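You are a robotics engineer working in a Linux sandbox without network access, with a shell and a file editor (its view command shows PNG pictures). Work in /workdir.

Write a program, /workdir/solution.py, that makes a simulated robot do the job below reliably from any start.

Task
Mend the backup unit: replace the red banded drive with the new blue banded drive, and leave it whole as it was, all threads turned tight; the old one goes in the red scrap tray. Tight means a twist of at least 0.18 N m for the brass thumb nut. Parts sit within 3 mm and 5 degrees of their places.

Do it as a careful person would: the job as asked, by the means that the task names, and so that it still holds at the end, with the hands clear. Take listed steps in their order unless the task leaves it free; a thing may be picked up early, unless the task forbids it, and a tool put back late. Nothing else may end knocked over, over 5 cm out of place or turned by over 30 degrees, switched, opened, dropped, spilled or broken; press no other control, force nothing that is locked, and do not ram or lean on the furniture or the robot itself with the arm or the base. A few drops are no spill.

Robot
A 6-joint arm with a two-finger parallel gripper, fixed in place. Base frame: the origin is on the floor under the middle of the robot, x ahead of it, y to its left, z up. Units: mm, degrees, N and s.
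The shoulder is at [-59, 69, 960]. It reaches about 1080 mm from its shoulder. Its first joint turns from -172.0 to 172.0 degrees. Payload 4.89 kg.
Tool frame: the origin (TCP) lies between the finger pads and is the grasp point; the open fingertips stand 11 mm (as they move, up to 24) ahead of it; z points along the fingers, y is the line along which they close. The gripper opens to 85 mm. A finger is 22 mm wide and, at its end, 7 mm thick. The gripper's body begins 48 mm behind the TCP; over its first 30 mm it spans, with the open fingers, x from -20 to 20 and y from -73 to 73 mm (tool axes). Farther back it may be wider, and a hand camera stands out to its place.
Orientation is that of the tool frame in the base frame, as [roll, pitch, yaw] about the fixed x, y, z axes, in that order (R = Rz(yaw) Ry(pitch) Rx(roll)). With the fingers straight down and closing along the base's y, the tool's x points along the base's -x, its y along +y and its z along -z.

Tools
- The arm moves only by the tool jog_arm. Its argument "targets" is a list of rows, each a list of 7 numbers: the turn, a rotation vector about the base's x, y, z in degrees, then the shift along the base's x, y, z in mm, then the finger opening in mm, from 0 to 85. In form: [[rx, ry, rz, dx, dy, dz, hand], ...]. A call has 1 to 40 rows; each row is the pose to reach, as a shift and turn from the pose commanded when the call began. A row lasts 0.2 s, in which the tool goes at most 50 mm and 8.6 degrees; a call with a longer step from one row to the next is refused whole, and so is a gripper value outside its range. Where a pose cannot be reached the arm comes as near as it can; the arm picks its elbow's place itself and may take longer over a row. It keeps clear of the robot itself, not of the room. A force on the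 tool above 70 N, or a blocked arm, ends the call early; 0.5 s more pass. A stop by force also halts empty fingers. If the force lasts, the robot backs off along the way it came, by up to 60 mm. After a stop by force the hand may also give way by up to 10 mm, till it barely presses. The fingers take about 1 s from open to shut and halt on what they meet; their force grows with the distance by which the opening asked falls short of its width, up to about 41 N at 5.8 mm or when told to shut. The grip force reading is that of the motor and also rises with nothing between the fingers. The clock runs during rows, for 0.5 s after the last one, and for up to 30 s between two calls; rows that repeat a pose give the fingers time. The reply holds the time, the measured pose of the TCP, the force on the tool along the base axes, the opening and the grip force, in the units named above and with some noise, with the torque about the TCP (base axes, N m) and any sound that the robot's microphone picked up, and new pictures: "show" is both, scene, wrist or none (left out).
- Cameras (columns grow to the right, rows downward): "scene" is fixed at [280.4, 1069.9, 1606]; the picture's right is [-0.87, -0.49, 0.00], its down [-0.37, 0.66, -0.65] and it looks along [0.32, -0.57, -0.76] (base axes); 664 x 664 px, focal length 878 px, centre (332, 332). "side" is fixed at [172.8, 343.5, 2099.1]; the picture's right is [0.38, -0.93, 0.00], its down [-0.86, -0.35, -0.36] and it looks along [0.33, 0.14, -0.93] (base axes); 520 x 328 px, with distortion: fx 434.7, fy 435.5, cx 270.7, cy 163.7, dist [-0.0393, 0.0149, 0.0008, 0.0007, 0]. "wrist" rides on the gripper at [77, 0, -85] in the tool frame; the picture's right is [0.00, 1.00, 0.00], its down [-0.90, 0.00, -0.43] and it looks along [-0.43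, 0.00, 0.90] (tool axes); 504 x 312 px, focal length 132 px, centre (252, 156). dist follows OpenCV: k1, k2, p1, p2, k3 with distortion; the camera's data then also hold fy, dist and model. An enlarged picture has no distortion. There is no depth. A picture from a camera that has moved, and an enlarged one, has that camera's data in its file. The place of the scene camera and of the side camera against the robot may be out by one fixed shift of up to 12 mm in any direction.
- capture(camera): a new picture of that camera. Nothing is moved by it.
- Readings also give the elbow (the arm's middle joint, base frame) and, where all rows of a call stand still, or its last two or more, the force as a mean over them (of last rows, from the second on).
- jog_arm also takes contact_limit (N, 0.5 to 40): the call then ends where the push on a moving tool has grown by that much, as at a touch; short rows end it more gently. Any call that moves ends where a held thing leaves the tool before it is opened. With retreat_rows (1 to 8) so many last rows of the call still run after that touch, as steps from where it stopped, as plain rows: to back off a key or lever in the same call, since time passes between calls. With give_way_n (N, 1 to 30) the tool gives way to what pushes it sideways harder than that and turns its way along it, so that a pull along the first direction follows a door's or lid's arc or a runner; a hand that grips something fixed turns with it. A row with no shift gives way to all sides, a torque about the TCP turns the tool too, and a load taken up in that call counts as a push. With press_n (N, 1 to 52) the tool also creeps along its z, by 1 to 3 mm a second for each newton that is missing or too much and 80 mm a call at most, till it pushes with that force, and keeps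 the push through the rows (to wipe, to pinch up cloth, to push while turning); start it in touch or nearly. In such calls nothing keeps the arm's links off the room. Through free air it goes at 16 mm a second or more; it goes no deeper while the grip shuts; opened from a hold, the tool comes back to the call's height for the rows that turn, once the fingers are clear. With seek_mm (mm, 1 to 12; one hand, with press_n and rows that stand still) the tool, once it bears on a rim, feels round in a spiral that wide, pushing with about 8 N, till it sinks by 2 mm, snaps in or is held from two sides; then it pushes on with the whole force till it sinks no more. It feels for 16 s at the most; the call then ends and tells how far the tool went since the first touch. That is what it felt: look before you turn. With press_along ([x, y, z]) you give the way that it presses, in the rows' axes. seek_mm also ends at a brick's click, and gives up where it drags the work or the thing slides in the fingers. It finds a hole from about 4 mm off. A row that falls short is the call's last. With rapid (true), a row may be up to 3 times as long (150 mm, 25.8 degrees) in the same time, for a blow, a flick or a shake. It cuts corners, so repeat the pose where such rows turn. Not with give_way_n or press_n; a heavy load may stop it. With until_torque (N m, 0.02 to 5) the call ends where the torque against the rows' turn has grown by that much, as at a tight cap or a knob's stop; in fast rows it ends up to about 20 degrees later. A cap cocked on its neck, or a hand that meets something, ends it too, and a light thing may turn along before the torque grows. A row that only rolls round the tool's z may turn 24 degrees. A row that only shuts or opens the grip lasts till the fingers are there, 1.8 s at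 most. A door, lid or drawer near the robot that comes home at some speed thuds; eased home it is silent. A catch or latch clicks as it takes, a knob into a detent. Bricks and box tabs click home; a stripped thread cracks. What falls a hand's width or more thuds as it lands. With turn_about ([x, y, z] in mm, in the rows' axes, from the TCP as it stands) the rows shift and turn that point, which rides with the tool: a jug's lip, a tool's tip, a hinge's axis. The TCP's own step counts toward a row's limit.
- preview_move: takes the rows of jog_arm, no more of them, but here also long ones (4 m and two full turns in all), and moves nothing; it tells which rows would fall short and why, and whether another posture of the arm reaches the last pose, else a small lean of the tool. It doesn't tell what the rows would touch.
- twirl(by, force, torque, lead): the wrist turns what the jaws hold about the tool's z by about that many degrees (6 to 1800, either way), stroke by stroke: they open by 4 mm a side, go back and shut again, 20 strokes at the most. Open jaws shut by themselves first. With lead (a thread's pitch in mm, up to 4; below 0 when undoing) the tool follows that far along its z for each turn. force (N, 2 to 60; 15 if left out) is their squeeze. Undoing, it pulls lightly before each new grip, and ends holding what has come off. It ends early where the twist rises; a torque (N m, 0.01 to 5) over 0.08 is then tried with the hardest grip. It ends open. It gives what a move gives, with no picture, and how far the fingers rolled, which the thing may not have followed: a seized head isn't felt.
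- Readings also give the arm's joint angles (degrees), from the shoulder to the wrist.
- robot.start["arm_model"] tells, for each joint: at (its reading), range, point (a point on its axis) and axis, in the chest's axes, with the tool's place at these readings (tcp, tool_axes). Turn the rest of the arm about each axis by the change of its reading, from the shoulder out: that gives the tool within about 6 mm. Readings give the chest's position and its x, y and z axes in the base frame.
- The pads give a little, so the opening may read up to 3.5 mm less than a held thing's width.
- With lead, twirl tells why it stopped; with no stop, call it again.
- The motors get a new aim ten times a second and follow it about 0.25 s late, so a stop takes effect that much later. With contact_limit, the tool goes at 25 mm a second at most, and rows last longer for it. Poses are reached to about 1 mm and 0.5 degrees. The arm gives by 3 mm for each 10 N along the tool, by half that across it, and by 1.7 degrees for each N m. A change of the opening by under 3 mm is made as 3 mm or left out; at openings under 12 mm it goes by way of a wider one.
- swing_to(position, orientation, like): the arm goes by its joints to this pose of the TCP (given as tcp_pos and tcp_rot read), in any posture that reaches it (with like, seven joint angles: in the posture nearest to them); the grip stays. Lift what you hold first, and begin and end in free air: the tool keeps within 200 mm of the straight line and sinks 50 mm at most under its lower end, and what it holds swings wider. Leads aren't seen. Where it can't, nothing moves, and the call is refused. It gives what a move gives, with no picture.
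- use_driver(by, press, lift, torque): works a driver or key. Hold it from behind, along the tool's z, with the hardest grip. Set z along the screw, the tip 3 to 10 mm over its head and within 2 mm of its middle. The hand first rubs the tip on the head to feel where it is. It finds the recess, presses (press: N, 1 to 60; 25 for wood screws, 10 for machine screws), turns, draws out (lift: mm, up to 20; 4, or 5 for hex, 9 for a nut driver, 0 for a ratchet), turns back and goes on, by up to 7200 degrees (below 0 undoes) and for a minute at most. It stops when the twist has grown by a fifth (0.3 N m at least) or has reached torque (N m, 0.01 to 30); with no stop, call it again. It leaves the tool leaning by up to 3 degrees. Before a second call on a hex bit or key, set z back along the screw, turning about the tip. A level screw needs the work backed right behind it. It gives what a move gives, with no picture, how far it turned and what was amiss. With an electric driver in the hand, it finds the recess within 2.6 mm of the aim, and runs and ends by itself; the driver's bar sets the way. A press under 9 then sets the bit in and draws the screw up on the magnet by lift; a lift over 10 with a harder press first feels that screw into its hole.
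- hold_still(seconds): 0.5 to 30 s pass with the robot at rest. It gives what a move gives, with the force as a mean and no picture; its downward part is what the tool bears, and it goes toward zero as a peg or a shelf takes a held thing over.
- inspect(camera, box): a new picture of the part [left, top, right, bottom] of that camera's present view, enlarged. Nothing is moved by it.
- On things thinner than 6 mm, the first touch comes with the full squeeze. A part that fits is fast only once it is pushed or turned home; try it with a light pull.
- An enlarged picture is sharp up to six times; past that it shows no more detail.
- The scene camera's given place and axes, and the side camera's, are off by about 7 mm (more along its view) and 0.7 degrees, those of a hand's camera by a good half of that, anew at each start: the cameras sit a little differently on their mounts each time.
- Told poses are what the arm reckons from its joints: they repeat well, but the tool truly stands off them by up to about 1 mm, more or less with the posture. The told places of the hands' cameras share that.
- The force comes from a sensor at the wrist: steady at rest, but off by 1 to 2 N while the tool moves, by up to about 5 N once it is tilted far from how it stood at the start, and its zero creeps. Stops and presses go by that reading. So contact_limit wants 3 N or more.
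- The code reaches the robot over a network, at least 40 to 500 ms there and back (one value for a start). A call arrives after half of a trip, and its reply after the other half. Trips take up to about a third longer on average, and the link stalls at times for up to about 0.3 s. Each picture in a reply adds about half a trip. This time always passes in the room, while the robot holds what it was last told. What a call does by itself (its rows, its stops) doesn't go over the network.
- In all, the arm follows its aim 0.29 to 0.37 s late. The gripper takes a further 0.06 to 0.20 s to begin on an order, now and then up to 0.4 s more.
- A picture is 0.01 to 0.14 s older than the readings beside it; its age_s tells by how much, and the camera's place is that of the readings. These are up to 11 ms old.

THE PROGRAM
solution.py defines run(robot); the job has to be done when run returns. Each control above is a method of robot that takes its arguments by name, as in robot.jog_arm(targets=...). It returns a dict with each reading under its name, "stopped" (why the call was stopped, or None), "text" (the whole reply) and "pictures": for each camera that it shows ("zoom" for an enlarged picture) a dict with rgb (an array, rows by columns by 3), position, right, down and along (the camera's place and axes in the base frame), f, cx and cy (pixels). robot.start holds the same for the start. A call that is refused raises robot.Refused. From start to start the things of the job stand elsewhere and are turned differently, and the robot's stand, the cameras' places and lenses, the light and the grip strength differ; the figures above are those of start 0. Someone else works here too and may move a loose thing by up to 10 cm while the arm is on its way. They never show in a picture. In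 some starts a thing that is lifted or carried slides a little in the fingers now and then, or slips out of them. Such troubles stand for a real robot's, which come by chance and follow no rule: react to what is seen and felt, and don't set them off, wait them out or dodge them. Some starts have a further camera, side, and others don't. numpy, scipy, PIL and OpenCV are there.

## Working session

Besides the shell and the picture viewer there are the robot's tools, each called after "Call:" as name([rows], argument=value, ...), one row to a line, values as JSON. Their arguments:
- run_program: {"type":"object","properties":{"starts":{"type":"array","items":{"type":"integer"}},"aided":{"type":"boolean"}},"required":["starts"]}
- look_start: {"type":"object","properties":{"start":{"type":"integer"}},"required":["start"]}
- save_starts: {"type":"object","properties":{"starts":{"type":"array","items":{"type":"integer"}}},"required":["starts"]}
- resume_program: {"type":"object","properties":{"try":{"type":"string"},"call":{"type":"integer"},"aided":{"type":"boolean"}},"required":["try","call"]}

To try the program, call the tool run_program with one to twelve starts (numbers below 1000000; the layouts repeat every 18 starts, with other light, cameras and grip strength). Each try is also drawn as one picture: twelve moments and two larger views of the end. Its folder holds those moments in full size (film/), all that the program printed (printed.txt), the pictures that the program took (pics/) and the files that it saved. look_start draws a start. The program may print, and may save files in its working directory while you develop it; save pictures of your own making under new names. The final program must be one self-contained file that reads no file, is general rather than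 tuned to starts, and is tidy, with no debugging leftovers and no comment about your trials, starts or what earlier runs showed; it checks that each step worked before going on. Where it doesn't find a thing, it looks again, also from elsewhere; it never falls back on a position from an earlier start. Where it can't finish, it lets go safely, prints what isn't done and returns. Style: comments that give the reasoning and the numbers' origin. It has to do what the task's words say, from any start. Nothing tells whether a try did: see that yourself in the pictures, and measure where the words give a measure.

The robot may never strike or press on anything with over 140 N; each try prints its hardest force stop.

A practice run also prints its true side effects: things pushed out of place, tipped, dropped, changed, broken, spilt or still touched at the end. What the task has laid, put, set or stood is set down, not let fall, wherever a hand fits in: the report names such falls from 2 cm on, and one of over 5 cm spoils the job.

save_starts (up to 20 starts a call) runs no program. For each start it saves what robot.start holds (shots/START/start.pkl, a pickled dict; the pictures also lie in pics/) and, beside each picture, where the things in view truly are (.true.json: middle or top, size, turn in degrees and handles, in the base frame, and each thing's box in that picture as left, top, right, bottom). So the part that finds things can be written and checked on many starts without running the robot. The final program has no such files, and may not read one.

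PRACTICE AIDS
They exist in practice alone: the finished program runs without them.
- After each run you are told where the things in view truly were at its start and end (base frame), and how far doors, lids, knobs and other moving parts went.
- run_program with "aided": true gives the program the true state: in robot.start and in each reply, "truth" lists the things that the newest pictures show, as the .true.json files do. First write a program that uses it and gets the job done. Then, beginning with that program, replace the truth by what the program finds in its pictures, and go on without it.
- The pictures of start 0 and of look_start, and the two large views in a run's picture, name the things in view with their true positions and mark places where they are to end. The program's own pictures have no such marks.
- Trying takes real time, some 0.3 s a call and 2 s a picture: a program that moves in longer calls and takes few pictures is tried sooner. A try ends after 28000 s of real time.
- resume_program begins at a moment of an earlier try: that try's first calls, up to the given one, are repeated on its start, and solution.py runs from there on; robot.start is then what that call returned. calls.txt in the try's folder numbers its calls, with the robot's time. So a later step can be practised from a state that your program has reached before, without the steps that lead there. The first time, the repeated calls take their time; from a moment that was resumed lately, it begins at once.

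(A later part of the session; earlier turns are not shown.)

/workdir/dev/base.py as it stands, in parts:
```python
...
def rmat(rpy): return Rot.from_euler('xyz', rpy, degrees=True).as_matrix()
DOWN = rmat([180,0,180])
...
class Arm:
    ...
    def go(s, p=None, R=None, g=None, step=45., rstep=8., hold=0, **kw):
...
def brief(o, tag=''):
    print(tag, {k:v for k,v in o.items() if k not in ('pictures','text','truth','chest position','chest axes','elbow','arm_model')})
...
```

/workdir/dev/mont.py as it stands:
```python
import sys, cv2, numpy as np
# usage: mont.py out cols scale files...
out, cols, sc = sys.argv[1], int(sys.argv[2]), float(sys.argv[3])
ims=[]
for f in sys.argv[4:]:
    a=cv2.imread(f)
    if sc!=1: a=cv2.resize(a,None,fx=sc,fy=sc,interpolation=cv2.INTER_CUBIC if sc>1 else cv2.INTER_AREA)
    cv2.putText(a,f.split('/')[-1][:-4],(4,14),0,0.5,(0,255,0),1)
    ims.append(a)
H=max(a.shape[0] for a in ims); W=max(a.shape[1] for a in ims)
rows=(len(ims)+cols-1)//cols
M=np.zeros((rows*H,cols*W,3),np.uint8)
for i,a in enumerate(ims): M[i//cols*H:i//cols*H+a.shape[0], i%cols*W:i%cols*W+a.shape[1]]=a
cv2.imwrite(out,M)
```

Call:
run_program(starts=[9], aided=true)

```text
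start 9: the program ran to its end; ended at 104 s after 10 calls; force stops 0; side effects: none; picture: runs/003_start9/film.png
truly, at the start (base frame, mm): silver unit lid middle [565.0, 654.0, 859.0], turned -90.0 degrees; blue banded drive middle [565.0, 824.0, 800.0], turned -90.0 degrees; brass thumb nut middle [565.0, 716.0, 883.0], turned -90.0 degrees; brass thumb nut middle [565.0, 592.0, 883.0], turned -90.0 degrees; red scrap tray top [565.0, 449.0, 754.0], turned 90.0 degrees
truly, at the end (base frame, mm): silver unit lid middle [565.0, 654.0, 859.0], turned -90.0 degrees; blue banded drive middle [565.0, 824.0, 800.0], turned -90.0 degrees; brass thumb nut middle [565.0, 716.0, 883.0], turned -90.0 degrees; brass thumb nut middle [565.0, 592.0, 886.0], turned -79.0 degrees; red scrap tray top [565.0, 449.0, 754.0], turned 90.0 degrees; backup unit middle [565.0, 654.0, 817.0], turned -90.0 degrees; repair parts board middle [620.0, 654.0, 760.0], turned -90.0 degrees; red scrap tray middle [565.0, 449.0, 763.0], turned -90.0 degrees; backup unit leaflet middle [900.0, 648.0, 873.0], turned -85.0 degrees; teal staff t-shirt middle [761.0, 216.0, 796.0], its own corners (two of the hem, then the upper outer ends) [[672.0, 242.0, 746.0], [721.0, 224.0, 745.0], [664.0, 157.0, 759.0], [693.0, 167.0, 745.0]], the middle of its top edge [799.0, 219.0, 840.0], 10% lying open; white washing tub middle [762.0, 217.0, 780.0], turned -90.0 degrees
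6.00 times; it has an f, cx and cy of its own
3.00 times; it has an f, cx and cy of its own
 {'stopped': None, 't': 8.4, 'tcp_pos': [565.9, 591.6, 899.4], 'tcp_rot': [-180.0, 0.0, 180.0], 'ft_force': [0.2, 0.1, 0.5], 'ft_torque': [0.0, 0.01, 0.0], 'grip_width': 44.5, 'grip_force': 0.1, 'joint angles': [39.6, 44.0, 0.0, 64.6, 108.5, 90.0, 39.6], "joints allow a turn about the tool's z of": [130.0, -210.0]}
t: 36.2
tcp_pos: [565.1, 591.9, 900.3]
tcp_rot: [179.9, 0.1, 0.1]
ft_force: [-0.2, -0.1, -0.2]
mean force: [0.04, -0.11, -0.11]
ft_torque: [0.01, -0.04, 0.0]
grip_width: 38.4
grip_force: 0.0
joint angles: [39.6, 44.0, 0.0, 64.4, 108.2, 90.0, -140.5]
elbow: [283.1, 192.9, 1266.1]
chest position: [0.1, 0.1, 960.1]
chest axes: [[1.0, 0.0, 0.0], [0.0, 1.0, 0.0], [0.0, 0.0, 1.0]]
fingers rolled: -360.0
strokes: 3
    {'name': 'brass thumb nut', 'centre': [565.0, 716.0, 883.0], 'size': [26.0, 26.0, 20.0], 'yaw': -90.0, 'tilt': 0, 'foot_top_z': [873.0, 893.0]}
    {'name': 'brass thumb nut', 'centre': [565.0, 592.0, 884.0], 'size': [26.0, 26.0, 20.0], 'yaw': -90.0, 'tilt': 0, 'foot_top_z': [874.0, 894.0]}
t: 102.4
tcp_pos: [564.1, 591.7, 903.4]
tcp_rot: [-179.7, 0.0, 10.4]
ft_force: [0.1, -0.1, -0.3]
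mean force: [0.16, -0.11, -0.33]
ft_torque: [0.03, 0.0, 0.0]
grip_width: 38.8
grip_force: 0.1
joint angles: [39.6, 43.5, 0.0, 64.7, 108.4, 89.7, -150.9]
elbow: [280.8, 192.1, 1267.9]
chest position: [0.1, 0.1, 960.1]
chest axes: [[1.0, 0.0, 0.0], [0.0, 1.0, 0.0], [0.0, 0.0, 1.0]]
fingers rolled: -730.0
strokes: 5
    {'name': 'brass thumb nut', 'centre': [565.0, 716.0, 883.0], 'size': [26.0, 26.0, 20.0], 'yaw': -90.0, 'tilt': 0, 'foot_top_z': [873.0, 893.0]}
    {'name': 'brass thumb nut', 'centre': [565.0, 592.0, 886.0], 'size': [26.0, 26.0, 20.0], 'yaw': -79.0, 'tilt': 0, 'foot_top_z': [876.0, 896.0]}
```

```bash
cd /workdir; P=runs/003_start9/pics; ls $P; python3 dev/mont.py dev/b.png 3 1 $P/00[3-9]*.png $P/01*.png
```

```text
000_scene.json
000_scene.png
000_side.json
000_side.png
000_wrist.json
000_wrist.png
002_wrist.json
002_wrist.png
004_zoom.json
004_zoom.png
005_zoom.json
005_zoom.png
006_scene.json
006_scene.png
006_wrist.json
006_wrist.png
009_wrist.json
009_wrist.png
012_wrist.json
012_wrist.png
013_zoom.json
013_zoom.png
```

View /workdir/dev/b.png

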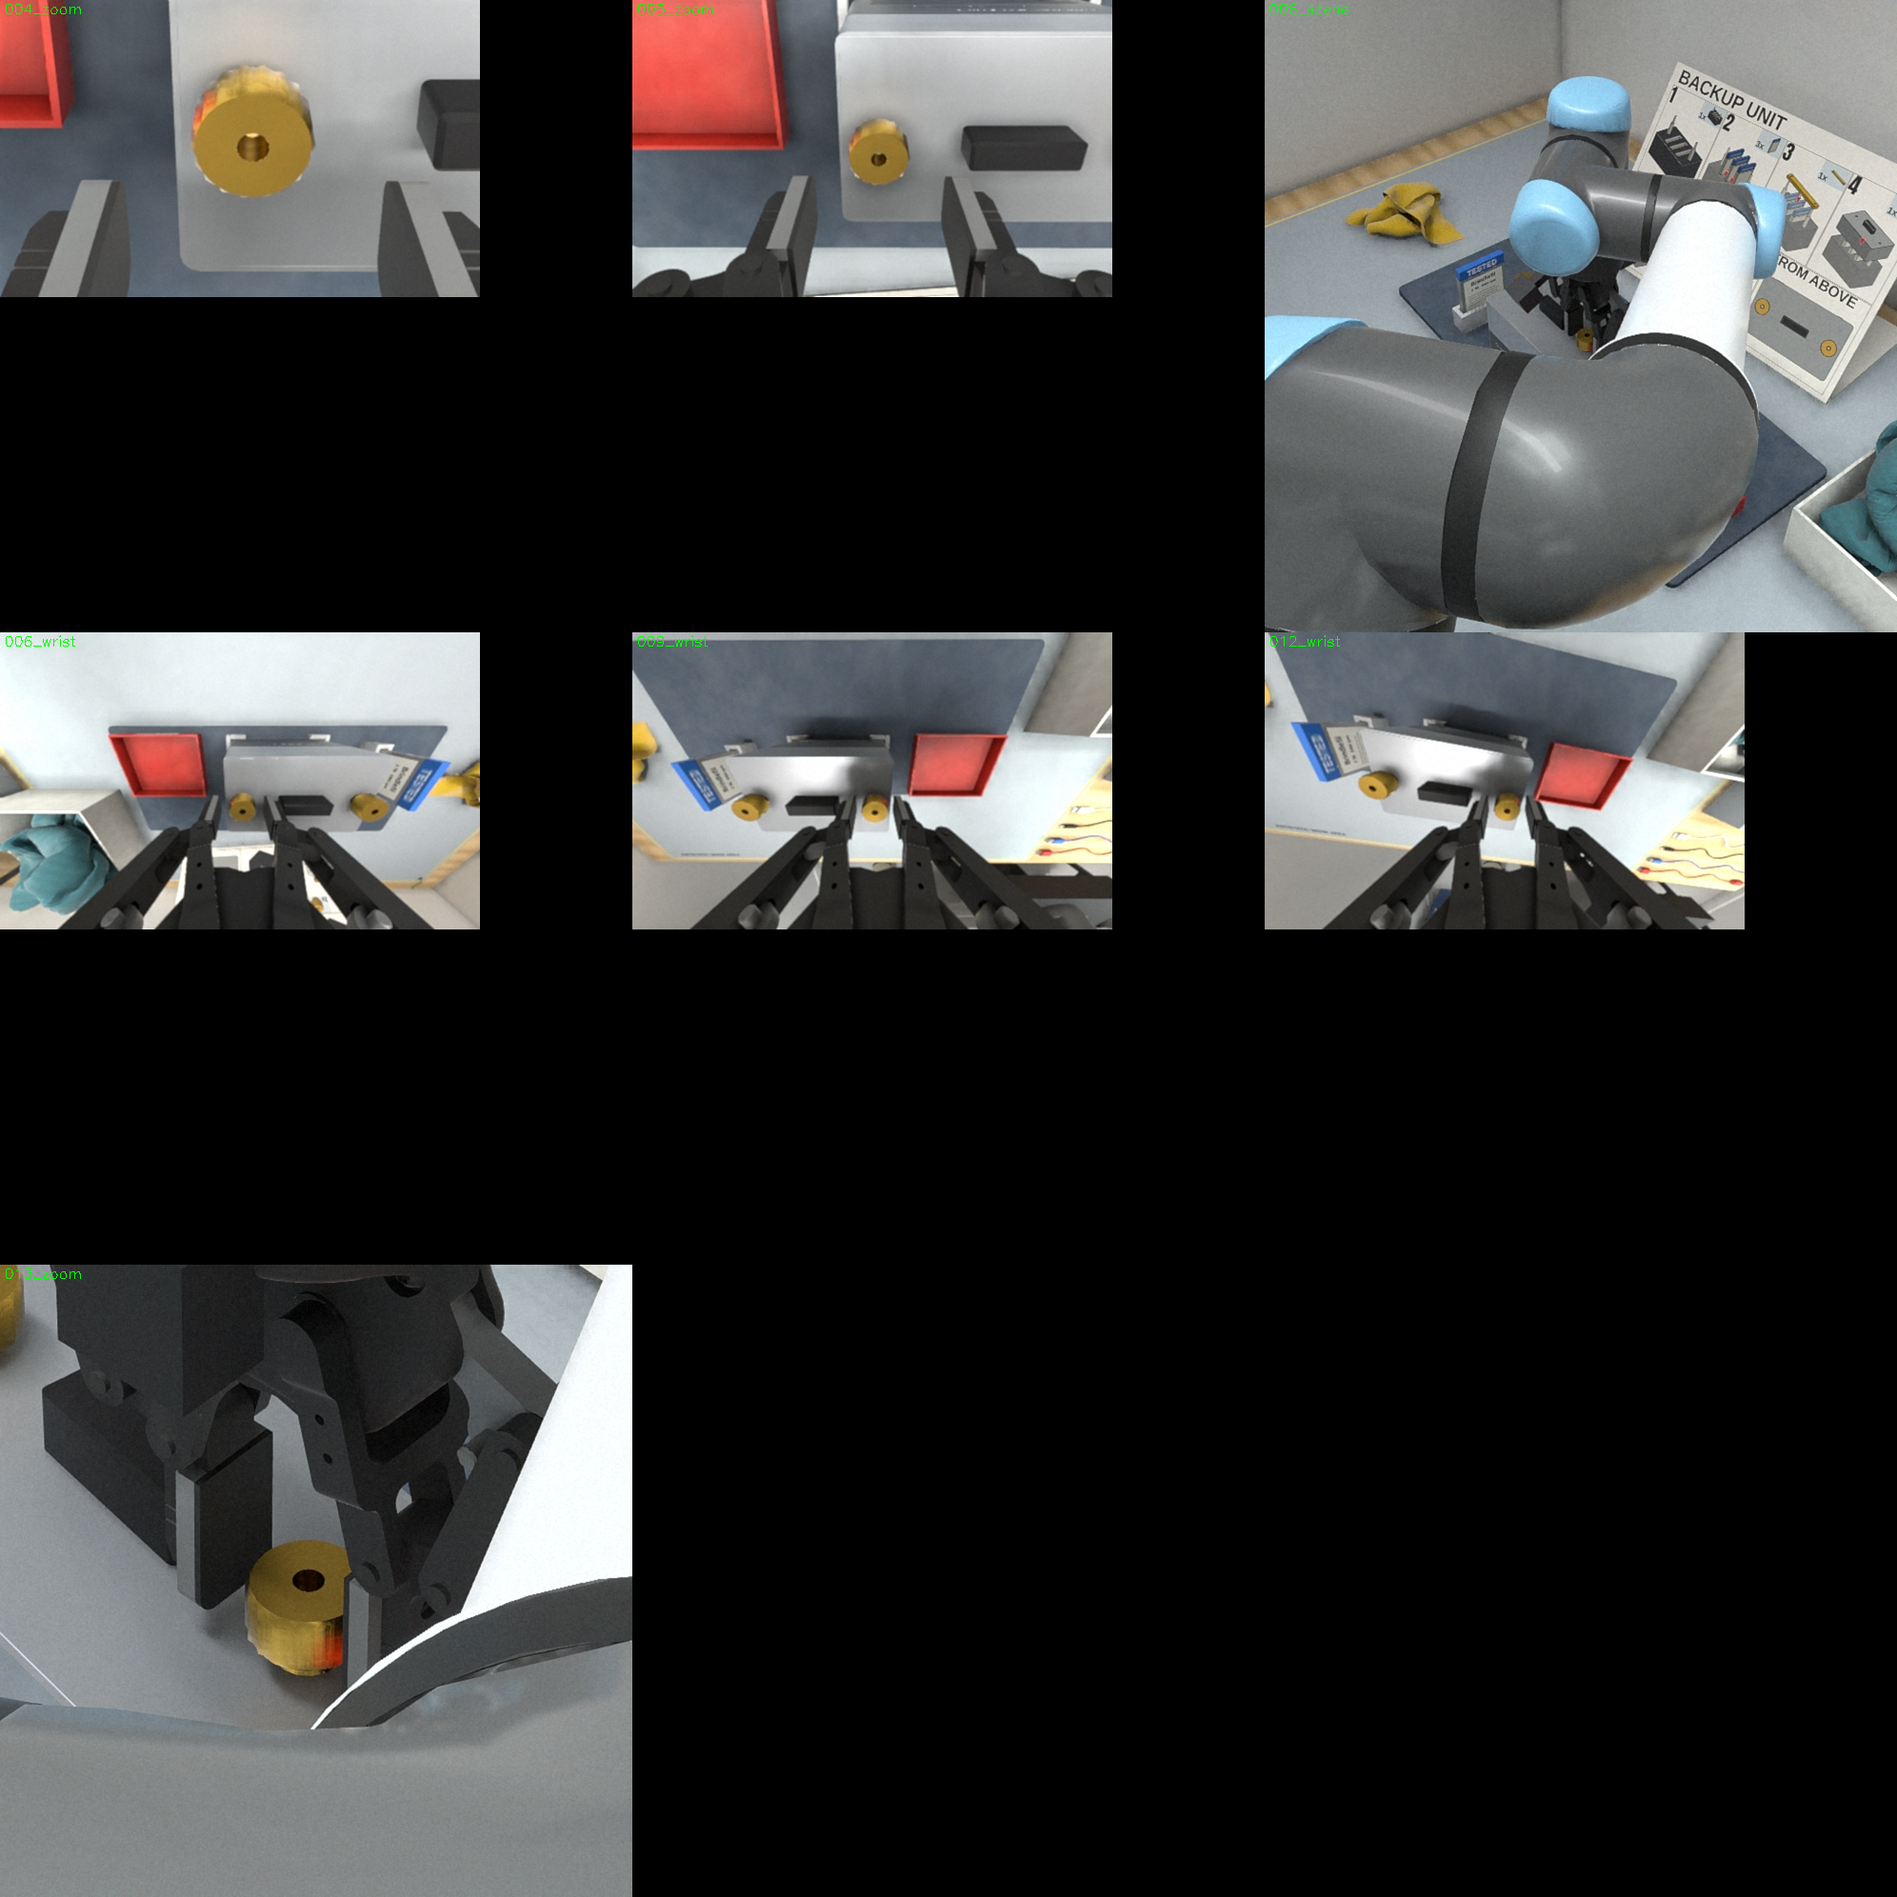

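```bash
cd /workdir; cat >> dev/base.py <<'EOF'
def tr(o, key=''):
    for t in o.get('truth', []):
        if key in t['name']: print('   ', t)
def sync(a, o):
    a.p = np.array(o['tcp_pos'], float); a.R = rmat(o['tcp_rot']); a.g = min(85, o['grip_width'])
def yawof(R): 
    return np.degrees(np.arctan2(-R[1,0], -R[0,0]))
def unwind(a, o, yaw=0):
    # roll so that the last joint comes back
    j = o['joint angles']; cur = j[0]-j[6]
    d = yaw-cur; n = int(np.ceil(abs(d)/20))
    if n:
        rows=[[0,0,float(d*k/n),0,0,0,float(a.g)] for k in range(1,n+1)]
        o = a.r.jog_arm(targets=rows); a.R = rmat(o['tcp_rot'])
    return o
EOF
cat dev/base.py > solution.py; cat >> solution.py <<'EOF'
def run(robot):
    a = Arm(robot)
    c = np.array([565,654,859.])
    for i in range(8):
        o = robot.twirl(by=-1800, force=30, lead=-1.0); brief(o)
        p = robot.capture(camera='wrist'); tr(p, 'nut')
        if o['grip_width']<30: break
    print(o['text'])
    sync(a,o); a.g=20
    o = a.go(a.p+[0,0,30], step=10, hold=3); brief(o)
    o = unwind(a,o); brief(o)
    o = robot.inspect(camera='wrist', box=[210,150,294,202]); tr(o,'nut')
    o = a.go([c[0]-150, c[1]-100, 940], DOWN); 
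    o = a.go([c[0]-150, c[1]-100, 790]); 
    o = a.go([c[0]-150, c[1]-100, 755], contact_limit=4, step=2); brief(o)
    o = a.go(g=44, hold=2); brief(o)
    o = a.go(a.p+[0,0,40], show='wrist'); tr(o,'nut')
    o = robot.inspect(camera='wrist', box=[210,140,294,192])
    a.go([c[0]-150, c[1]-100, 940])
    a.go([c[0], c[1]-62, 920])
    o = robot.inspect(camera='wrist', box=[210,140,294,192])
    a.go([c[0], c[1]+62, 930]); a.go([c[0], c[1]+62, 899], step=10)
EOF
```

```text
(no output)
```

Call:
resume_program(try="003_start9", call=8, aided=true)

```text
start 9: the program ran to its end; ended at 245 s after 18 calls; force stops 0; side effects: none; picture: runs/004_start9/film.png
truly, at the start (base frame, mm): silver unit lid middle [565.0, 654.0, 859.0], turned -90.0 degrees; blue banded drive middle [565.0, 824.0, 800.0], turned -90.0 degrees; brass thumb nut middle [565.0, 716.0, 883.0], turned -90.0 degrees; brass thumb nut middle [565.0, 592.0, 883.0], turned -90.0 degrees; red scrap tray top [565.0, 449.0, 754.0], turned 90.0 degrees
truly, at the end (base frame, mm): yellow clamp bar middle [565.0, 654.0, 865.0], turned -90.0 degrees; silver unit lid middle [565.0, 654.0, 859.0], turned -90.0 degrees; blue banded drive middle [565.0, 824.0, 800.0], turned -90.0 degrees; brass thumb nut middle [565.0, 716.0, 883.0], turned -90.0 degrees; brass thumb nut middle [416.0, 554.0, 750.0], turned -90.0 degrees; red scrap tray top [565.0, 449.0, 754.0], turned 90.0 degrees; backup unit middle [565.0, 654.0, 817.0], turned -90.0 degrees; repair parts board middle [620.0, 654.0, 760.0], turned -90.0 degrees; red scrap tray middle [565.0, 449.0, 763.0], turned -90.0 degrees; backup unit leaflet middle [900.0, 648.0, 873.0], turned -85.0 degrees; yellow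 cloth middle [597.0, 1099.0, 758.0], its own corners [[510.0, 1155.0, 743.0], [546.0, 1090.0, 740.0], [642.0, 1003.0, 741.0], [601.0, 1150.0, 741.0]], 22% lying open
105.4, 90.3, -150.3]
elbow: [283.1, 194.0, 1265.0]
chest position: [0.1, 0.1, 960.1]
chest axes: [[1.0, 0.0, 0.0], [0.0, 1.0, 0.0], [0.0, 0.0, 1.0]]
fingers rolled: -540.0
strokes: 4
stopped: it has come off its thread and is still held
 {'stopped': None, 't': 222.2, 'tcp_pos': [565.4, 592.3, 941.3], 'tcp_rot': [179.2, 0.7, 10.0], 'ft_force': [0.0, -0.2, -0.9], 'mean force': [-0.05, -0.15, -0.75], 'ft_torque': [0.03, -0.01, -0.01], 'grip_width': 25.8, 'grip_force': 20.7, 'joint angles': [39.7, 42.9, 0.0, 59.9, 101.7, 90.3, -150.3], "joints allow a turn about the tool's z of": [320.0, -20.0]}
 {'stopped': None, 't': 225.2, 'tcp_pos': [565.0, 592.2, 940.6], 'tcp_rot': [179.2, 0.9, -179.8], 'ft_force': [-0.3, 0.3, -0.2], 'ft_torque': [-0.02, -0.06, 0.0], 'grip_width': 25.8, 'grip_force': 21.2, 'joint angles': [39.6, 41.6, 0.0, 62.8, 105.6, 90.0, 39.4], "joints allow a turn about the tool's z of": [130.0, -210.0]}
    {'name': 'brass thumb nut', 'centre': [565.0, 716.0, 883.0], 'size': [26.0, 26.0, 20.0], 'yaw': -90.0, 'tilt': 0, 'foot_top_z': [873.0, 893.0]}
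    {'name': 'brass thumb nut', 'centre': [566.0, 593.0, 924.0], 'size': [26.0, 26.0, 20.0], 'yaw': -90.0, 'tilt': 2, 'foot_top_z': [914.0, 935.0]}
 {'stopped': "stopped in row 15: the force on the tool changed by as much as was asked; the commanded pose now lies on the row's line, as far along as the tool got", 't': 233.3, 'tcp_pos': [415.1, 554.1, 766.2], 'tcp_rot': [179.9, -0.2, 179.8], 'ft_force': [0.3, 0.4, 0.6], 'ft_torque': [-0.02, 0.02, -0.01], 'grip_width': 25.8, 'grip_force': 21.1, 'joint angles': [45.5, 39.5, 0.0, 96.1, 135.4, 89.8, 45.8], "joints allow a turn about the tool's z of": [130.0, -220.0], 'stopped in row 15': "the force on the tool changed by as much as was asked; the commanded pose now lies on the row's line, as far along as the tool got"}
 {'stopped': None, 't': 235.3, 'tcp_pos': [415.1, 554.1, 766.2], 'tcp_rot': [179.9, -0.2, 179.8], 'ft_force': [-0.1, 0.2, 0.5], 'mean force': [-0.08, 0.05, 0.59], 'ft_torque': [-0.02, -0.02, 0.0], 'grip_width': 44.1, 'grip_force': 0.0, 'joint angles': [45.5, 39.5, 0.0, 96.1, 135.4, 89.8, 45.8], "joints allow a turn about the tool's z of": [130.0, -220.0]}
    {'name': 'brass thumb nut', 'centre': [565.0, 716.0, 883.0], 'size': [26.0, 26.0, 20.0], 'yaw': -90.0, 'tilt': 0, 'foot_top_z': [873.0, 893.0]}
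    {'name': 'brass thumb nut', 'centre': [416.0, 554.0, 750.0], 'size': [26.0, 26.0, 20.0], 'yaw': -90.0, 'tilt': 0, 'foot_top_z': [740.0, 760.0]}
```

```bash
cd /workdir; R=runs/004_start9; cut -c1-330 $R/printed.txt | head -12; cat $R/calls.txt;  python3 dev/mont.py dev/b.png 3 1 $R/pics/*zoom.png
```

```text
 {'stopped': None, 't': 168.9, 'tcp_pos': [564.5, 591.9, 904.5], 'tcp_rot': [179.9, 0.7, 10.2], 'ft_force': [0.1, -0.3, 0.0], 'mean force': [-0.13, -0.04, -0.15], 'ft_torque': [0.05, 0.02, 0.0], 'grip_width': 38.4, 'grip_force': 0.1, 'joint angles': [39.5, 43.9, 0.0, 63.6, 107.0, 89.7, -150.7], 'fingers rolled': -720.0, 'strokes
    {'name': 'brass thumb nut', 'centre': [565.0, 716.0, 883.0], 'size': [26.0, 26.0, 20.0], 'yaw': -90.0, 'tilt': 0, 'foot_top_z': [873.0, 893.0]}
    {'name': 'brass thumb nut', 'centre': [565.0, 592.0, 888.0], 'size': [26.0, 26.0, 20.0], 'yaw': -79.0, 'tilt': 0, 'foot_top_z': [878.0, 898.0]}
 {'stopped': 'it has come off its thread and is still held', 't': 219.4, 'tcp_pos': [565.4, 592.2, 910.6], 'tcp_rot': [179.2, 0.7, 10.0], 'ft_force': [0.0, 0.2, -0.9], 'ft_torque': [-0.03, -0.01, 0.0], 'grip_width': 25.8, 'grip_force': 33.8, 'joint angles': [39.7, 44.1, 0.0, 62.4, 105.4, 90.3, -150.3], 'fingers rolled': -540.0, 
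    {'name': 'brass thumb nut', 'centre': [565.0, 716.0, 883.0], 'size': [26.0, 26.0, 20.0], 'yaw': -90.0, 'tilt': 0, 'foot_top_z': [873.0, 893.0]}
    {'name': 'brass thumb nut', 'centre': [565.0, 592.0, 894.0], 'size': [26.0, 26.0, 20.0], 'yaw': 100.0, 'tilt': 1, 'foot_top_z': [884.0, 905.0]}
t: 219.4
tcp_pos: [565.4, 592.2, 910.6]
tcp_rot: [179.2, 0.7, 10.0]
ft_force: [0.0, 0.2, -0.9]
ft_torque: [-0.03, -0.01, 0.0]
grip_width: 25.8
1 3.5 s jog_arm
2 5.2 s jog_arm
3 5.7 s inspect
4 6.2 s inspect
5 8.4 s jog_arm
6 36.2 s twirl
7 36.5 s capture
8 102.4 s twirl
9 168.9 s twirl
10 169.2 s capture
11 219.4 s twirl
12 219.7 s capture
13 222.2 s jog_arm
14 225.2 s jog_arm
15 225.6 s inspect
16 227.6 s jog_arm
17 229.5 s jog_arm
18 233.3 s jog_arm
19 235.3 s jog_arm
20 236.5 s jog_arm
21 237.0 s inspect
22 238.8 s jog_arm
23 240.7 s jog_arm
24 241.0 s inspect
25 242.8 s jog_arm
26 244.7 s jog_arm
```

View /workdir/dev/b.png

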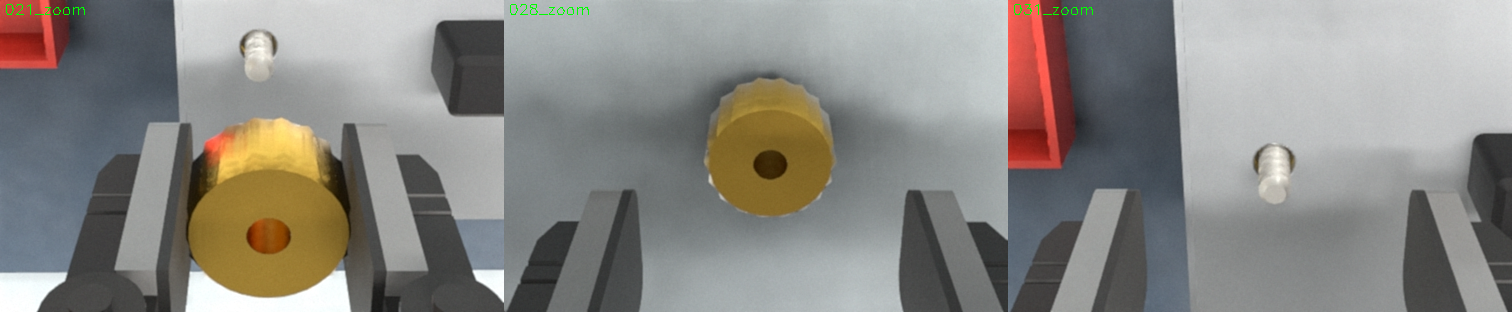

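```bash
cd /workdir; cat >> dev/base.py <<'EOF'
def sb(o, tag=''):
    print(tag, 't',o['t'], 'p',o['tcp_pos'],'r',o['tcp_rot'],'F',o.get('mean force',o['ft_force']),'M',o['ft_torque'],'w',o['grip_width'],'gf',o['grip_force'],'j6',o['joint angles'][6], o['stopped'] or '', o.get('sound',''))
def roll(a, deg, dz=0., g=None, pre=0, post=0, **kw):
    g = a.g if g is None else g
    n = int(np.ceil(abs(deg)/23.))
    rows=[[0,0,0,0,0,0,float(g)]]*pre+[[0,0,float(deg*k/n),0,0,float(dz*k/n),float(g)] for k in range(1,n+1)]
    rows += [rows[-1]]*post
    o = a.r.jog_arm(targets=rows, **kw); a.g=g
    a.R = Rot.from_euler('z',deg,degrees=True).as_matrix()@a.R; a.p=a.p+[0,0,dz]
    return o
EOF
cat dev/base.py > solution.py; cat >> solution.py <<'EOF'
import time
def run(robot):
    a = Arm(robot); a.R=DOWN; a.p=np.array([565,716,899.]); a.g=44
    c = np.array([565,654,859.])
    o = robot.start; sb(o); print(o['text'])
    j=o['joint angles'][6]
    o = roll(a, j-160, g=36); sb(o,'wind')
    for i in range(9):
        o = a.go(g=20); sb(o,'shut')
        try:
            o = roll(a, 320, dz=320/360., post=2); sb(o,'roll')
        except robot.Refused as e:
            print('refused', e); o = roll(a, 320, dz=0, post=2); sb(o,'roll')
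        o = a.go(a.p+[0,0,2], hold=3); sb(o,'pull')
        f=o.get('mean force',o['ft_force'])[2]
        if i>3 and f>-2.5:
            break
        o = a.go(a.p+[0,0,-2]); 
        o = a.go(g=36); sb(o,'open')
        o = roll(a, -320); sb(o,'back')
    p = robot.capture(camera='wrist'); tr(p, 'nut')
EOF
```

```text
(no output)
```

Call:
resume_program(try="004_start9", call=26, aided=true)

```text
start 9: the program ran to its end; ended at 346 s after 41 calls; force stops 0; side effects: backup nut1 is still touched; picture: runs/005_start9/film.png
truly, at the start (base frame, mm): silver unit lid middle [565.0, 654.0, 859.0], turned -90.0 degrees; blue banded drive middle [565.0, 824.0, 800.0], turned -90.0 degrees; brass thumb nut middle [565.0, 716.0, 883.0], turned -90.0 degrees; brass thumb nut middle [565.0, 592.0, 883.0], turned -90.0 degrees; red scrap tray top [565.0, 449.0, 754.0], turned 90.0 degrees
truly, at the end (base frame, mm): silver unit lid middle [565.0, 654.0, 859.0], turned -90.0 degrees; blue banded drive middle [565.0, 824.0, 800.0], turned -90.0 degrees; brass thumb nut middle [565.0, 716.0, 891.0], turned -10.0 degrees; red scrap tray top [565.0, 449.0, 754.0], turned 90.0 degrees; backup unit middle [565.0, 654.0, 817.0], turned -90.0 degrees; repair parts board middle [620.0, 654.0, 760.0], turned -90.0 degrees; red scrap tray middle [565.0, 449.0, 763.0], turned -90.0 degrees; backup unit leaflet middle [900.0, 648.0, 873.0], turned -85.0 degrees; yellow cloth middle [597.0, 1099.0, 758.0], its own corners [[510.0, 1155.0, 743.0], [546.0, 1090.0, 740.0], [642.0, 1003.0, 741.0], [601.0, 1150.0, 741.0]], 22% lying open
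 t 298.5 p [564.5, 716.1, 902.9] r [179.9, -0.2, 26.2] F [-0.52, -0.34, 0.03] M [0.0, -0.07, -0.01] w 25.5 gf 19.4 j6 -160.1  
pull t 300.3 p [564.5, 716.1, 902.9] r [179.9, -0.1, 26.2] F [-0.6, -0.58, -4.17] M [0.04, -0.04, 0.0] w 25.5 gf 19.7 j6 -160.1  
open t 303.0 p [564.5, 716.1, 903.0] r [179.9, -0.2, 26.2] F [-0.33, -0.17, -0.34] M [0.03, -0.04, 0.0] w 35.7 gf 0.1 j6 -160.1  
back t 306.8 p [564.8, 715.9, 902.2] r [-179.8, -0.1, 66.1] F [-0.1, 0.0, -0.1] M [0.01, -0.03, 0.0] w 35.7 gf 0.0 j6 159.9  
shut t 309.2 p [564.9, 715.9, 902.3] r [-179.8, -0.2, 66.1] F [-0.14, 0.19, 0.03] M [-0.03, 0.0, 0.0] w 25.1 gf 19.9 j6 159.9  
roll t 313.5 p [565.0, 715.9, 903.1] r [-179.8, -0.1, 25.7] F [-0.18, 0.26, 0.16] M [0.0, -0.04, -0.02] w 25.1 gf 19.6 j6 -159.8  
pull t 315.3 p [565.0, 715.9, 903.1] r [-179.8, -0.1, 25.8] F [-0.27, -0.09, -4.86] M [0.01, -0.08, 0.02] w 25.1 gf 19.0 j6 -159.8  
open t 318.0 p [565.0, 715.9, 903.1] r [-179.8, -0.1, 25.8] F [-0.16, 0.12, -0.31] M [0.03, 0.01, 0.01] w 36.5 gf 0.0 j6 -159.8  
back t 321.8 p [565.3, 715.9, 903.4] r [179.9, -0.1, 66.0] F [0.1, 0.0, 0.3] M [0.0, 0.01, -0.01] w 36.5 gf 0.0 j6 160.0  
shut t 324.1 p [565.0, 716.1, 903.6] r [180.0, -0.1, 66.1] F [-0.39, 0.27, 0.21] M [-0.01, -0.06, 0.02] w 25.8 gf 19.9 j6 160.0  
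roll t 328.4 p [565.0, 716.0, 904.5] r [179.9, -0.1, 26.1] F [-0.28, 0.37, 0.17] M [-0.01, -0.02, -0.02] w 25.8 gf 20.0 j6 -160.0  
pull t 330.2 p [565.0, 716.0, 904.5] r [179.9, 0.0, 26.0] F [-0.35, 0.01, -4.13] M [-0.03, -0.03, -0.02] w 25.8 gf 19.4 j6 -160.0  
open t 332.9 p [565.0, 716.0, 904.6] r [179.9, -0.1, 26.0] F [-0.29, 0.11, -0.14] M [-0.02, -0.05, 0.0] w 35.7 gf 0.1 j6 -160.0  
back t 336.7 p [565.0, 716.1, 904.7] r [180.0, -0.1, 66.0] F [-0.4, -0.1, -0.1] M [0.01, -0.05, 0.0] w 35.7 gf 0.0 j6 160.0  
shut t 339.0 p [564.9, 716.2, 904.6] r [-179.9, -0.1, 65.9] F [-0.51, 0.24, -0.1] M [-0.08, -0.06, -0.02] w 25.5 gf 19.8 j6 160.1  
roll t 343.3 p [565.0, 715.8, 905.3] r [179.9, -0.2, 26.1] F [-0.07, 0.07, -0.18] M [-0.03, -0.04, -0.01] w 25.5 gf 20.0 j6 -160.1  
pull t 345.1 p [564.9, 715.8, 907.2] r [179.9, -0.2, 26.1] F [-0.19, 0.17, -0.83] M [-0.06, -0.04, 0.0] w 25.5 gf 19.5 j6 -160.1  
    {'name': 'brass thumb nut', 'centre': [565.0, 716.0, 891.0], 'size': [26.0, 26.0, 20.0], 'yaw': -10.0, 'tilt': 0, 'foot_top_z': [881.0, 901.0]}
    {'name': 'brass thumb nut', 'centre': [416.0, 554.0, 750.0], 'size': [26.0, 26.0, 20.0], 'yaw': -90.0, 'tilt': 0, 'foot_top_z': [740.0, 760.0]}
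```

```bash
cd /workdir; R=runs/005_start9; cut -c1-330 $R/printed.txt
```

```text
 t 244.7 p [564.9, 715.6, 899.0] r [179.9, -0.2, 179.8] F [0.1, 0.1, 0.7] M [-0.01, 0.01, 0.01] w 44.1 gf 0.1 j6 46.2  
t: 244.7
tcp_pos: [564.9, 715.6, 899.0]
tcp_rot: [179.9, -0.2, 179.8]
ft_force: [0.1, 0.1, 0.7]
ft_torque: [-0.01, 0.01, 0.01]
grip_width: 44.1
grip_force: 0.1
joint angles: [45.9, 61.8, 0.0, 31.2, 92.9, 89.8, 46.2]
elbow: [314.8, 274.0, 1161.0]
joints allow a turn about the tool's z of: [120.0, -220.0]
chest position: [0.1, 0.1, 960.1]
chest axes: [[1.0, 0.0, 0.0], [0.0, 1.0, 0.0], [0.0, 0.0, 1.0]]
wind t 246.7 p [565.0, 715.4, 899.5] r [-180.0, 0.0, 65.9] F [0.0, 0.3, 0.5] M [-0.04, -0.02, -0.01] w 36.1 gf 0.0 j6 160.1  
shut t 249.1 p [564.7, 715.5, 899.6] r [-179.9, -0.1, 65.9] F [-0.12, 0.27, 1.65] M [0.0, -0.01, 0.02] w 25.5 gf 19.7 j6 160.1  
roll t 253.3 p [564.2, 715.8, 900.3] r [179.9, -0.1, 25.9] F [-0.27, -0.56, 0.46] M [-0.02, -0.03, -0.01] w 25.5 gf 20.1 j6 -159.9  
pull t 255.2 p [564.2, 715.8, 900.3] r [179.9, 0.0, 26.0] F [0.1, -0.15, -2.2] M [-0.03, 0.06, 0.01] w 25.5 gf 20.1 j6 -159.9  
open t 258.1 p [564.3, 715.7, 900.4] r [179.9, 0.0, 26.0] F [-0.09, 0.28, -0.14] M [-0.04, -0.02, -0.01] w 35.7 gf 0.1 j6 -159.9  
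back t 261.9 p [564.8, 715.5, 899.8] r [-180.0, 0.0, 65.8] F [0.0, -0.2, -0.2] M [0.04, -0.01, -0.01] w 35.7 gf 0.1 j6 160.2  
shut t 264.2 p [564.8, 715.5, 899.9] r [-180.0, 0.0, 65.9] F [-0.13, -0.08, 0.03] M [-0.02, -0.02, -0.01] w 25.1 gf 19.4 j6 160.1  
roll t 268.5 p [564.5, 715.7, 900.8] r [180.0, 0.0, 25.9] F [-0.11, -0.74, 0.23] M [0.0, 0.01, -0.02] w 25.1 gf 19.7 j6 -159.9  
pull t 270.3 p [564.5, 715.7, 900.8] r [180.0, 0.0, 25.9] F [-0.07, -0.55, -4.5] M [0.03, -0.04, 0.0] w 25.1 gf 19.8 j6 -159.9  
open t 273.1 p [564.5, 715.7, 900.8] r [180.0, 0.0, 25.9] F [-0.03, -0.07, -0.09] M [0.02, -0.01, 0.0] w 36.5 gf 0.1 j6 -159.9  
back t 276.9 p [564.7, 715.7, 900.9] r [180.0, 0.0, 65.8] F [-0.1, -0.1, 0.0] M [0.03, -0.01, -0.01] w 36.5 gf 0.1 j6 160.2  
shut t 279.3 p [564.7, 715.7, 901.0] r [180.0, 0.0, 65.9] F [-0.15, 0.01, 0.23] M [0.03, -0.02, -0.01] w 25.8 gf 19.5 j6 160.2  
roll t 283.5 p [564.6, 715.8, 901.8] r [179.9, 0.0, 25.9] F [-0.25, -0.49, 0.19] M [0.0, -0.02, -0.02] w 25.8 gf 19.8 j6 -159.9  
pull t 285.4 p [564.6, 715.8, 901.8] r [179.9, 0.0, 25.9] F [-0.14, -0.51, -4.33] M [0.04, -0.02, -0.01] w 25.8 gf 19.3 j6 -159.9  
open t 288.1 p [564.6, 715.8, 901.9] r [179.9, 0.0, 25.9] F [-0.13, -0.14, -0.09] M [0.0, -0.05, 0.0] w 35.7 gf 0.0 j6 -159.9  
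back t 291.9 p [564.8, 715.8, 902.1] r [179.9, 0.0, 65.8] F [-0.1, 0.5, -0.1] M [-0.05, -0.02, -0.01] w 36.1 gf 0.1 j6 160.2  
shut t 294.2 p [564.7, 715.9, 902.0] r [179.9, 0.0, 65.8] F [-0.35, 0.19, -0.05] M [0.02, 0.01, 0.0] w 25.5 gf 19.9 j6 160.2  
roll t 298.5 p [564.5, 716.1, 902.9] r [179.9, -0.2, 26.2] F [-0.52, -0.34, 0.03] M [0.0, -0.07, -0.01] w 25.5 gf 19.4 j6 -160.1  
pull t 300.3 p [564.5, 716.1, 902.9] r [179.9, -0.1, 26.2] F [-0.6, -0.58, -4.17] M [0.04, -0.04, 0.0] w 25.5 gf 19.7 j6 -160.1  
open t 303.0 p [564.5, 716.1, 903.0] r [179.9, -0.2, 26.2] F [-0.33, -0.17, -0.34] M [0.03, -0.04, 0.0] w 35.7 gf 0.1 j6 -160.1  
back t 306.8 p [564.8, 715.9, 902.2] r [-179.8, -0.1, 66.1] F [-0.1, 0.0, -0.1] M [0.01, -0.03, 0.0] w 35.7 gf 0.0 j6 159.9  
shut t 309.2 p [564.9, 715.9, 902.3] r [-179.8, -0.2, 66.1] F [-0.14, 0.19, 0.03] M [-0.03, 0.0, 0.0] w 25.1 gf 19.9 j6 159.9  
roll t 313.5 p [565.0, 715.9, 903.1] r [-179.8, -0.1, 25.7] F [-0.18, 0.26, 0.16] M [0.0, -0.04, -0.02] w 25.1 gf 19.6 j6 -159.8  
pull t 315.3 p [565.0, 715.9, 903.1] r [-179.8, -0.1, 25.8] F [-0.27, -0.09, -4.86] M [0.01, -0.08, 0.02] w 25.1 gf 19.0 j6 -159.8  
open t 318.0 p [565.0, 715.9, 903.1] r [-179.8, -0.1, 25.8] F [-0.16, 0.12, -0.31] M [0.03, 0.01, 0.01] w 36.5 gf 0.0 j6 -159.8  
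back t 321.8 p [565.3, 715.9, 903.4] r [179.9, -0.1, 66.0] F [0.1, 0.0, 0.3] M [0.0, 0.01, -0.01] w 36.5 gf 0.0 j6 160.0  
shut t 324.1 p [565.0, 716.1, 903.6] r [180.0, -0.1, 66.1] F [-0.39, 0.27, 0.21] M [-0.01, -0.06, 0.02] w 25.8 gf 19.9 j6 160.0  
roll t 328.4 p [565.0, 716.0, 904.5] r [179.9, -0.1, 26.1] F [-0.28, 0.37, 0.17] M [-0.01, -0.02, -0.02] w 25.8 gf 20.0 j6 -160.0  
pull t 330.2 p [565.0, 716.0, 904.5] r [179.9, 0.0, 26.0] F [-0.35, 0.01, -4.13] M [-0.03, -0.03, -0.02] w 25.8 gf 19.4 j6 -160.0  
open t 332.9 p [565.0, 716.0, 904.6] r [179.9, -0.1, 26.0] F [-0.29, 0.11, -0.14] M [-0.02, -0.05, 0.0] w 35.7 gf 0.1 j6 -160.0  
back t 336.7 p [565.0, 716.1, 904.7] r [180.0, -0.1, 66.0] F [-0.4, -0.1, -0.1] M [0.01, -0.05, 0.0] w 35.7 gf 0.0 j6 160.0  
shut t 339.0 p [564.9, 716.2, 904.6] r [-179.9, -0.1, 65.9] F [-0.51, 0.24, -0.1] M [-0.08, -0.06, -0.02] w 25.5 gf 19.8 j6 160.1  
roll t 343.3 p [565.0, 715.8, 905.3] r [179.9, -0.2, 26.1] F [-0.07, 0.07, -0.18] M [-0.03, -0.04, -0.01] w 25.5 gf 20.0 j6 -160.1  
pull t 345.1 p [564.9, 715.8, 907.2] r [179.9, -0.2, 26.1] F [-0.19, 0.17, -0.83] M [-0.06, -0.04, 0.0] w 25.5 gf 19.5 j6 -160.1  
    {'name': 'brass thumb nut', 'centre': [565.0, 716.0, 891.0], 'size': [26.0, 26.0, 20.0], 'yaw': -10.0, 'tilt': 0, 'foot_top_z': [881.0, 901.0]}
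    {'name': 'brass thumb nut', 'centre': [416.0, 554.0, 750.0], 'size': [26.0, 26.0, 20.0], 'yaw': -90.0, 'tilt': 0, 'foot_top_z': [740.0, 760.0]}
```

```bash
cd /workdir; cat > dev/reach.py <<'EOF'
import pickle, json, numpy as np
for i in range(18):
    s=pickle.load(open(f'shots/{i}/start.pkl','rb')); m=s['arm_model']
    P=np.array(m['point']); A=np.array(m['axis']); o=P[0]; v=A[1]; u=np.cross(v,[0,0,1])
    q=lambda p:np.array([(p-o)@u,(p-o)@v,p[2]-o[2]])
    L1=np.linalg.norm((q(P[3])-q(P[1]))[[0,2]]); L2=np.linalg.norm((q(P[4])-q(P[3]))[[0,2]])
    t=json.load(open(f'shots/{i}/pics/000_scene.true.json'))['things']
    c=np.array([x for x in t if x['name']=='silver unit lid'][0]['centre'])
    r=lambda dy:round(np.hypot(c[0]-o[0],c[1]+dy-o[1]))
    print(i,o,round(L1),round(L2),np.round(q(np.array(m['tcp']))-q(P[4])),round(q(np.array(m['tcp']))[1]),c[:2],'r near nut/mid/far nut/blue',r(-62),r(0),r(62),r(170), s['joint angles'])
for z in (780,830,860,899,915,930,960,1000):
    print(z, np.hypot(np.sqrt(817**2-(z+242-960)**2)+100,134))
EOF
python3 dev/reach.py
```

```text
0 [60.  0.  0.] 425 392 [ 100.  127. -242.] 134 [615. 604.] r near nut/mid/far nut/blue 776 820 867 952 [59.8, -3.9, 0.0, 93.3, 89.4, 90.0, 59.8]
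1 [60.  0.  0.] 425 392 [ 101.  127. -242.] 135 [515. 654.] r near nut/mid/far nut/blue 747 797 848 941 [75.4, -3.0, 0.0, 105.0, 102.2, 89.9, 75.3]
2 [60.  0.  0.] 425 392 [ 100.  127. -242.] 134 [515. 654.] r near nut/mid/far nut/blue 747 797 848 941 [22.1, 10.5, 0.0, 80.7, 91.3, 90.0, 22.1]
3 [60.  0.  0.] 425 392 [ 100.  127. -242.] 134 [515. 604.] r near nut/mid/far nut/blue 708 756 807 898 [82.5, 9.0, 0.0, 92.3, 101.3, 90.0, 82.5]
4 [60.  0.  0.] 425 392 [ 100.  127. -242.] 134 [565. 704.] r near nut/mid/far nut/blue 817 866 917 1009 [72.6, 6.3, 0.0, 88.8, 95.1, 90.0, 72.6]
5 [60.  0.  0.] 425 392 [ 100.  127. -242.] 134 [515. 654.] r near nut/mid/far nut/blue 747 797 848 941 [49.3, -11.4, 0.0, 114.0, 102.6, 90.0, 49.3]
6 [60.  0.  0.] 425 392 [ 100.  127. -242.] 134 [515. 654.] r near nut/mid/far nut/blue 747 797 848 941 [31.7, 10.6, 0.0, 86.3, 96.8, 90.1, 31.7]
7 [60.  0.  0.] 425 392 [ 101.  126. -242.] 133 [515. 654.] r near nut/mid/far nut/blue 747 797 848 941 [-7.2, -0.2, 0.0, 102.1, 102.1, 90.3, -7.0]
8 [60.  0.  0.] 425 392 [ 100.  127. -242.] 134 [515. 654.] r near nut/mid/far nut/blue 747 797 848 941 [54.0, 8.6, 0.0, 86.5, 95.1, 90.0, 53.9]
9 [60.  0.  0.] 425 392 [ 100.  127. -242.] 134 [565. 654.] r near nut/mid/far nut/blue 778 826 876 966 [79.9, 7.2, 0.0, 83.5, 90.6, 90.0, 79.9]
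10 [60.  0.  0.] 425 392 [ 100.  127. -242.] 134 [515. 654.] r near nut/mid/far nut/blue 747 797 848 941 [69.8, -11.2, 0.0, 99.4, 88.2, 89.9, 69.9]
11 [60.  0.  0.] 425 392 [ 100.  127. -242.] 134 [565. 554.] r near nut/mid/far nut/blue 705 750 797 883 [2.6, 0.6, 0.0, 90.0, 90.6, 90.0, 2.6]
12 [60.  0.  0.] 425 392 [ 100.  127. -242.] 134 [515. 704.] r near nut/mid/far nut/blue 787 838 891 985 [30.1, -10.8, 0.0, 108.7, 97.9, 90.0, 30.1]
13 [60.  0.  0.] 425 392 [ 100.  127. -242.] 134 [515. 604.] r near nut/mid/far nut/blue 708 756 807 898 [67.2, 5.6, 0.0, 86.8, 92.4, 90.0, 67.2]
14 [60.  0.  0.] 425 392 [ 100.  127. -242.] 134 [565. 604.] r near nut/mid/far nut/blue 741 787 836 924 [18.9, -6.5, 0.0, 99.0, 92.6, 90.0, 18.8]
15 [60.  0.  0.] 425 392 [ 100.  127. -242.] 134 [615. 654.] r near nut/mid/far nut/blue 811 858 906 993 [78.5, 7.3, 0.0, 90.0, 97.3, 90.0, 78.4]
16 [60.  0.  0.] 425 392 [ 100.  127. -242.] 134 [615. 654.] r near nut/mid/far nut/blue 811 858 906 993 [59.8, 4.5, 0.0, 89.8, 94.3, 90.0, 59.8]
17 [60.  0.  0.] 425 392 [ 100.  127. -242.] 134 [515. 654.] r near nut/mid/far nut/blue 747 797 848 941 [20.1, -8.3, 0.0, 111.6, 103.3, 90.0, 20.1]
780 924.407820614698
830 919.1073629326579
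860 914.4364493953894
899 906.6551920400933
915 902.8924006173493
930 899.0573072923537
960 890.4764416750705
1000 877.085373084557
```

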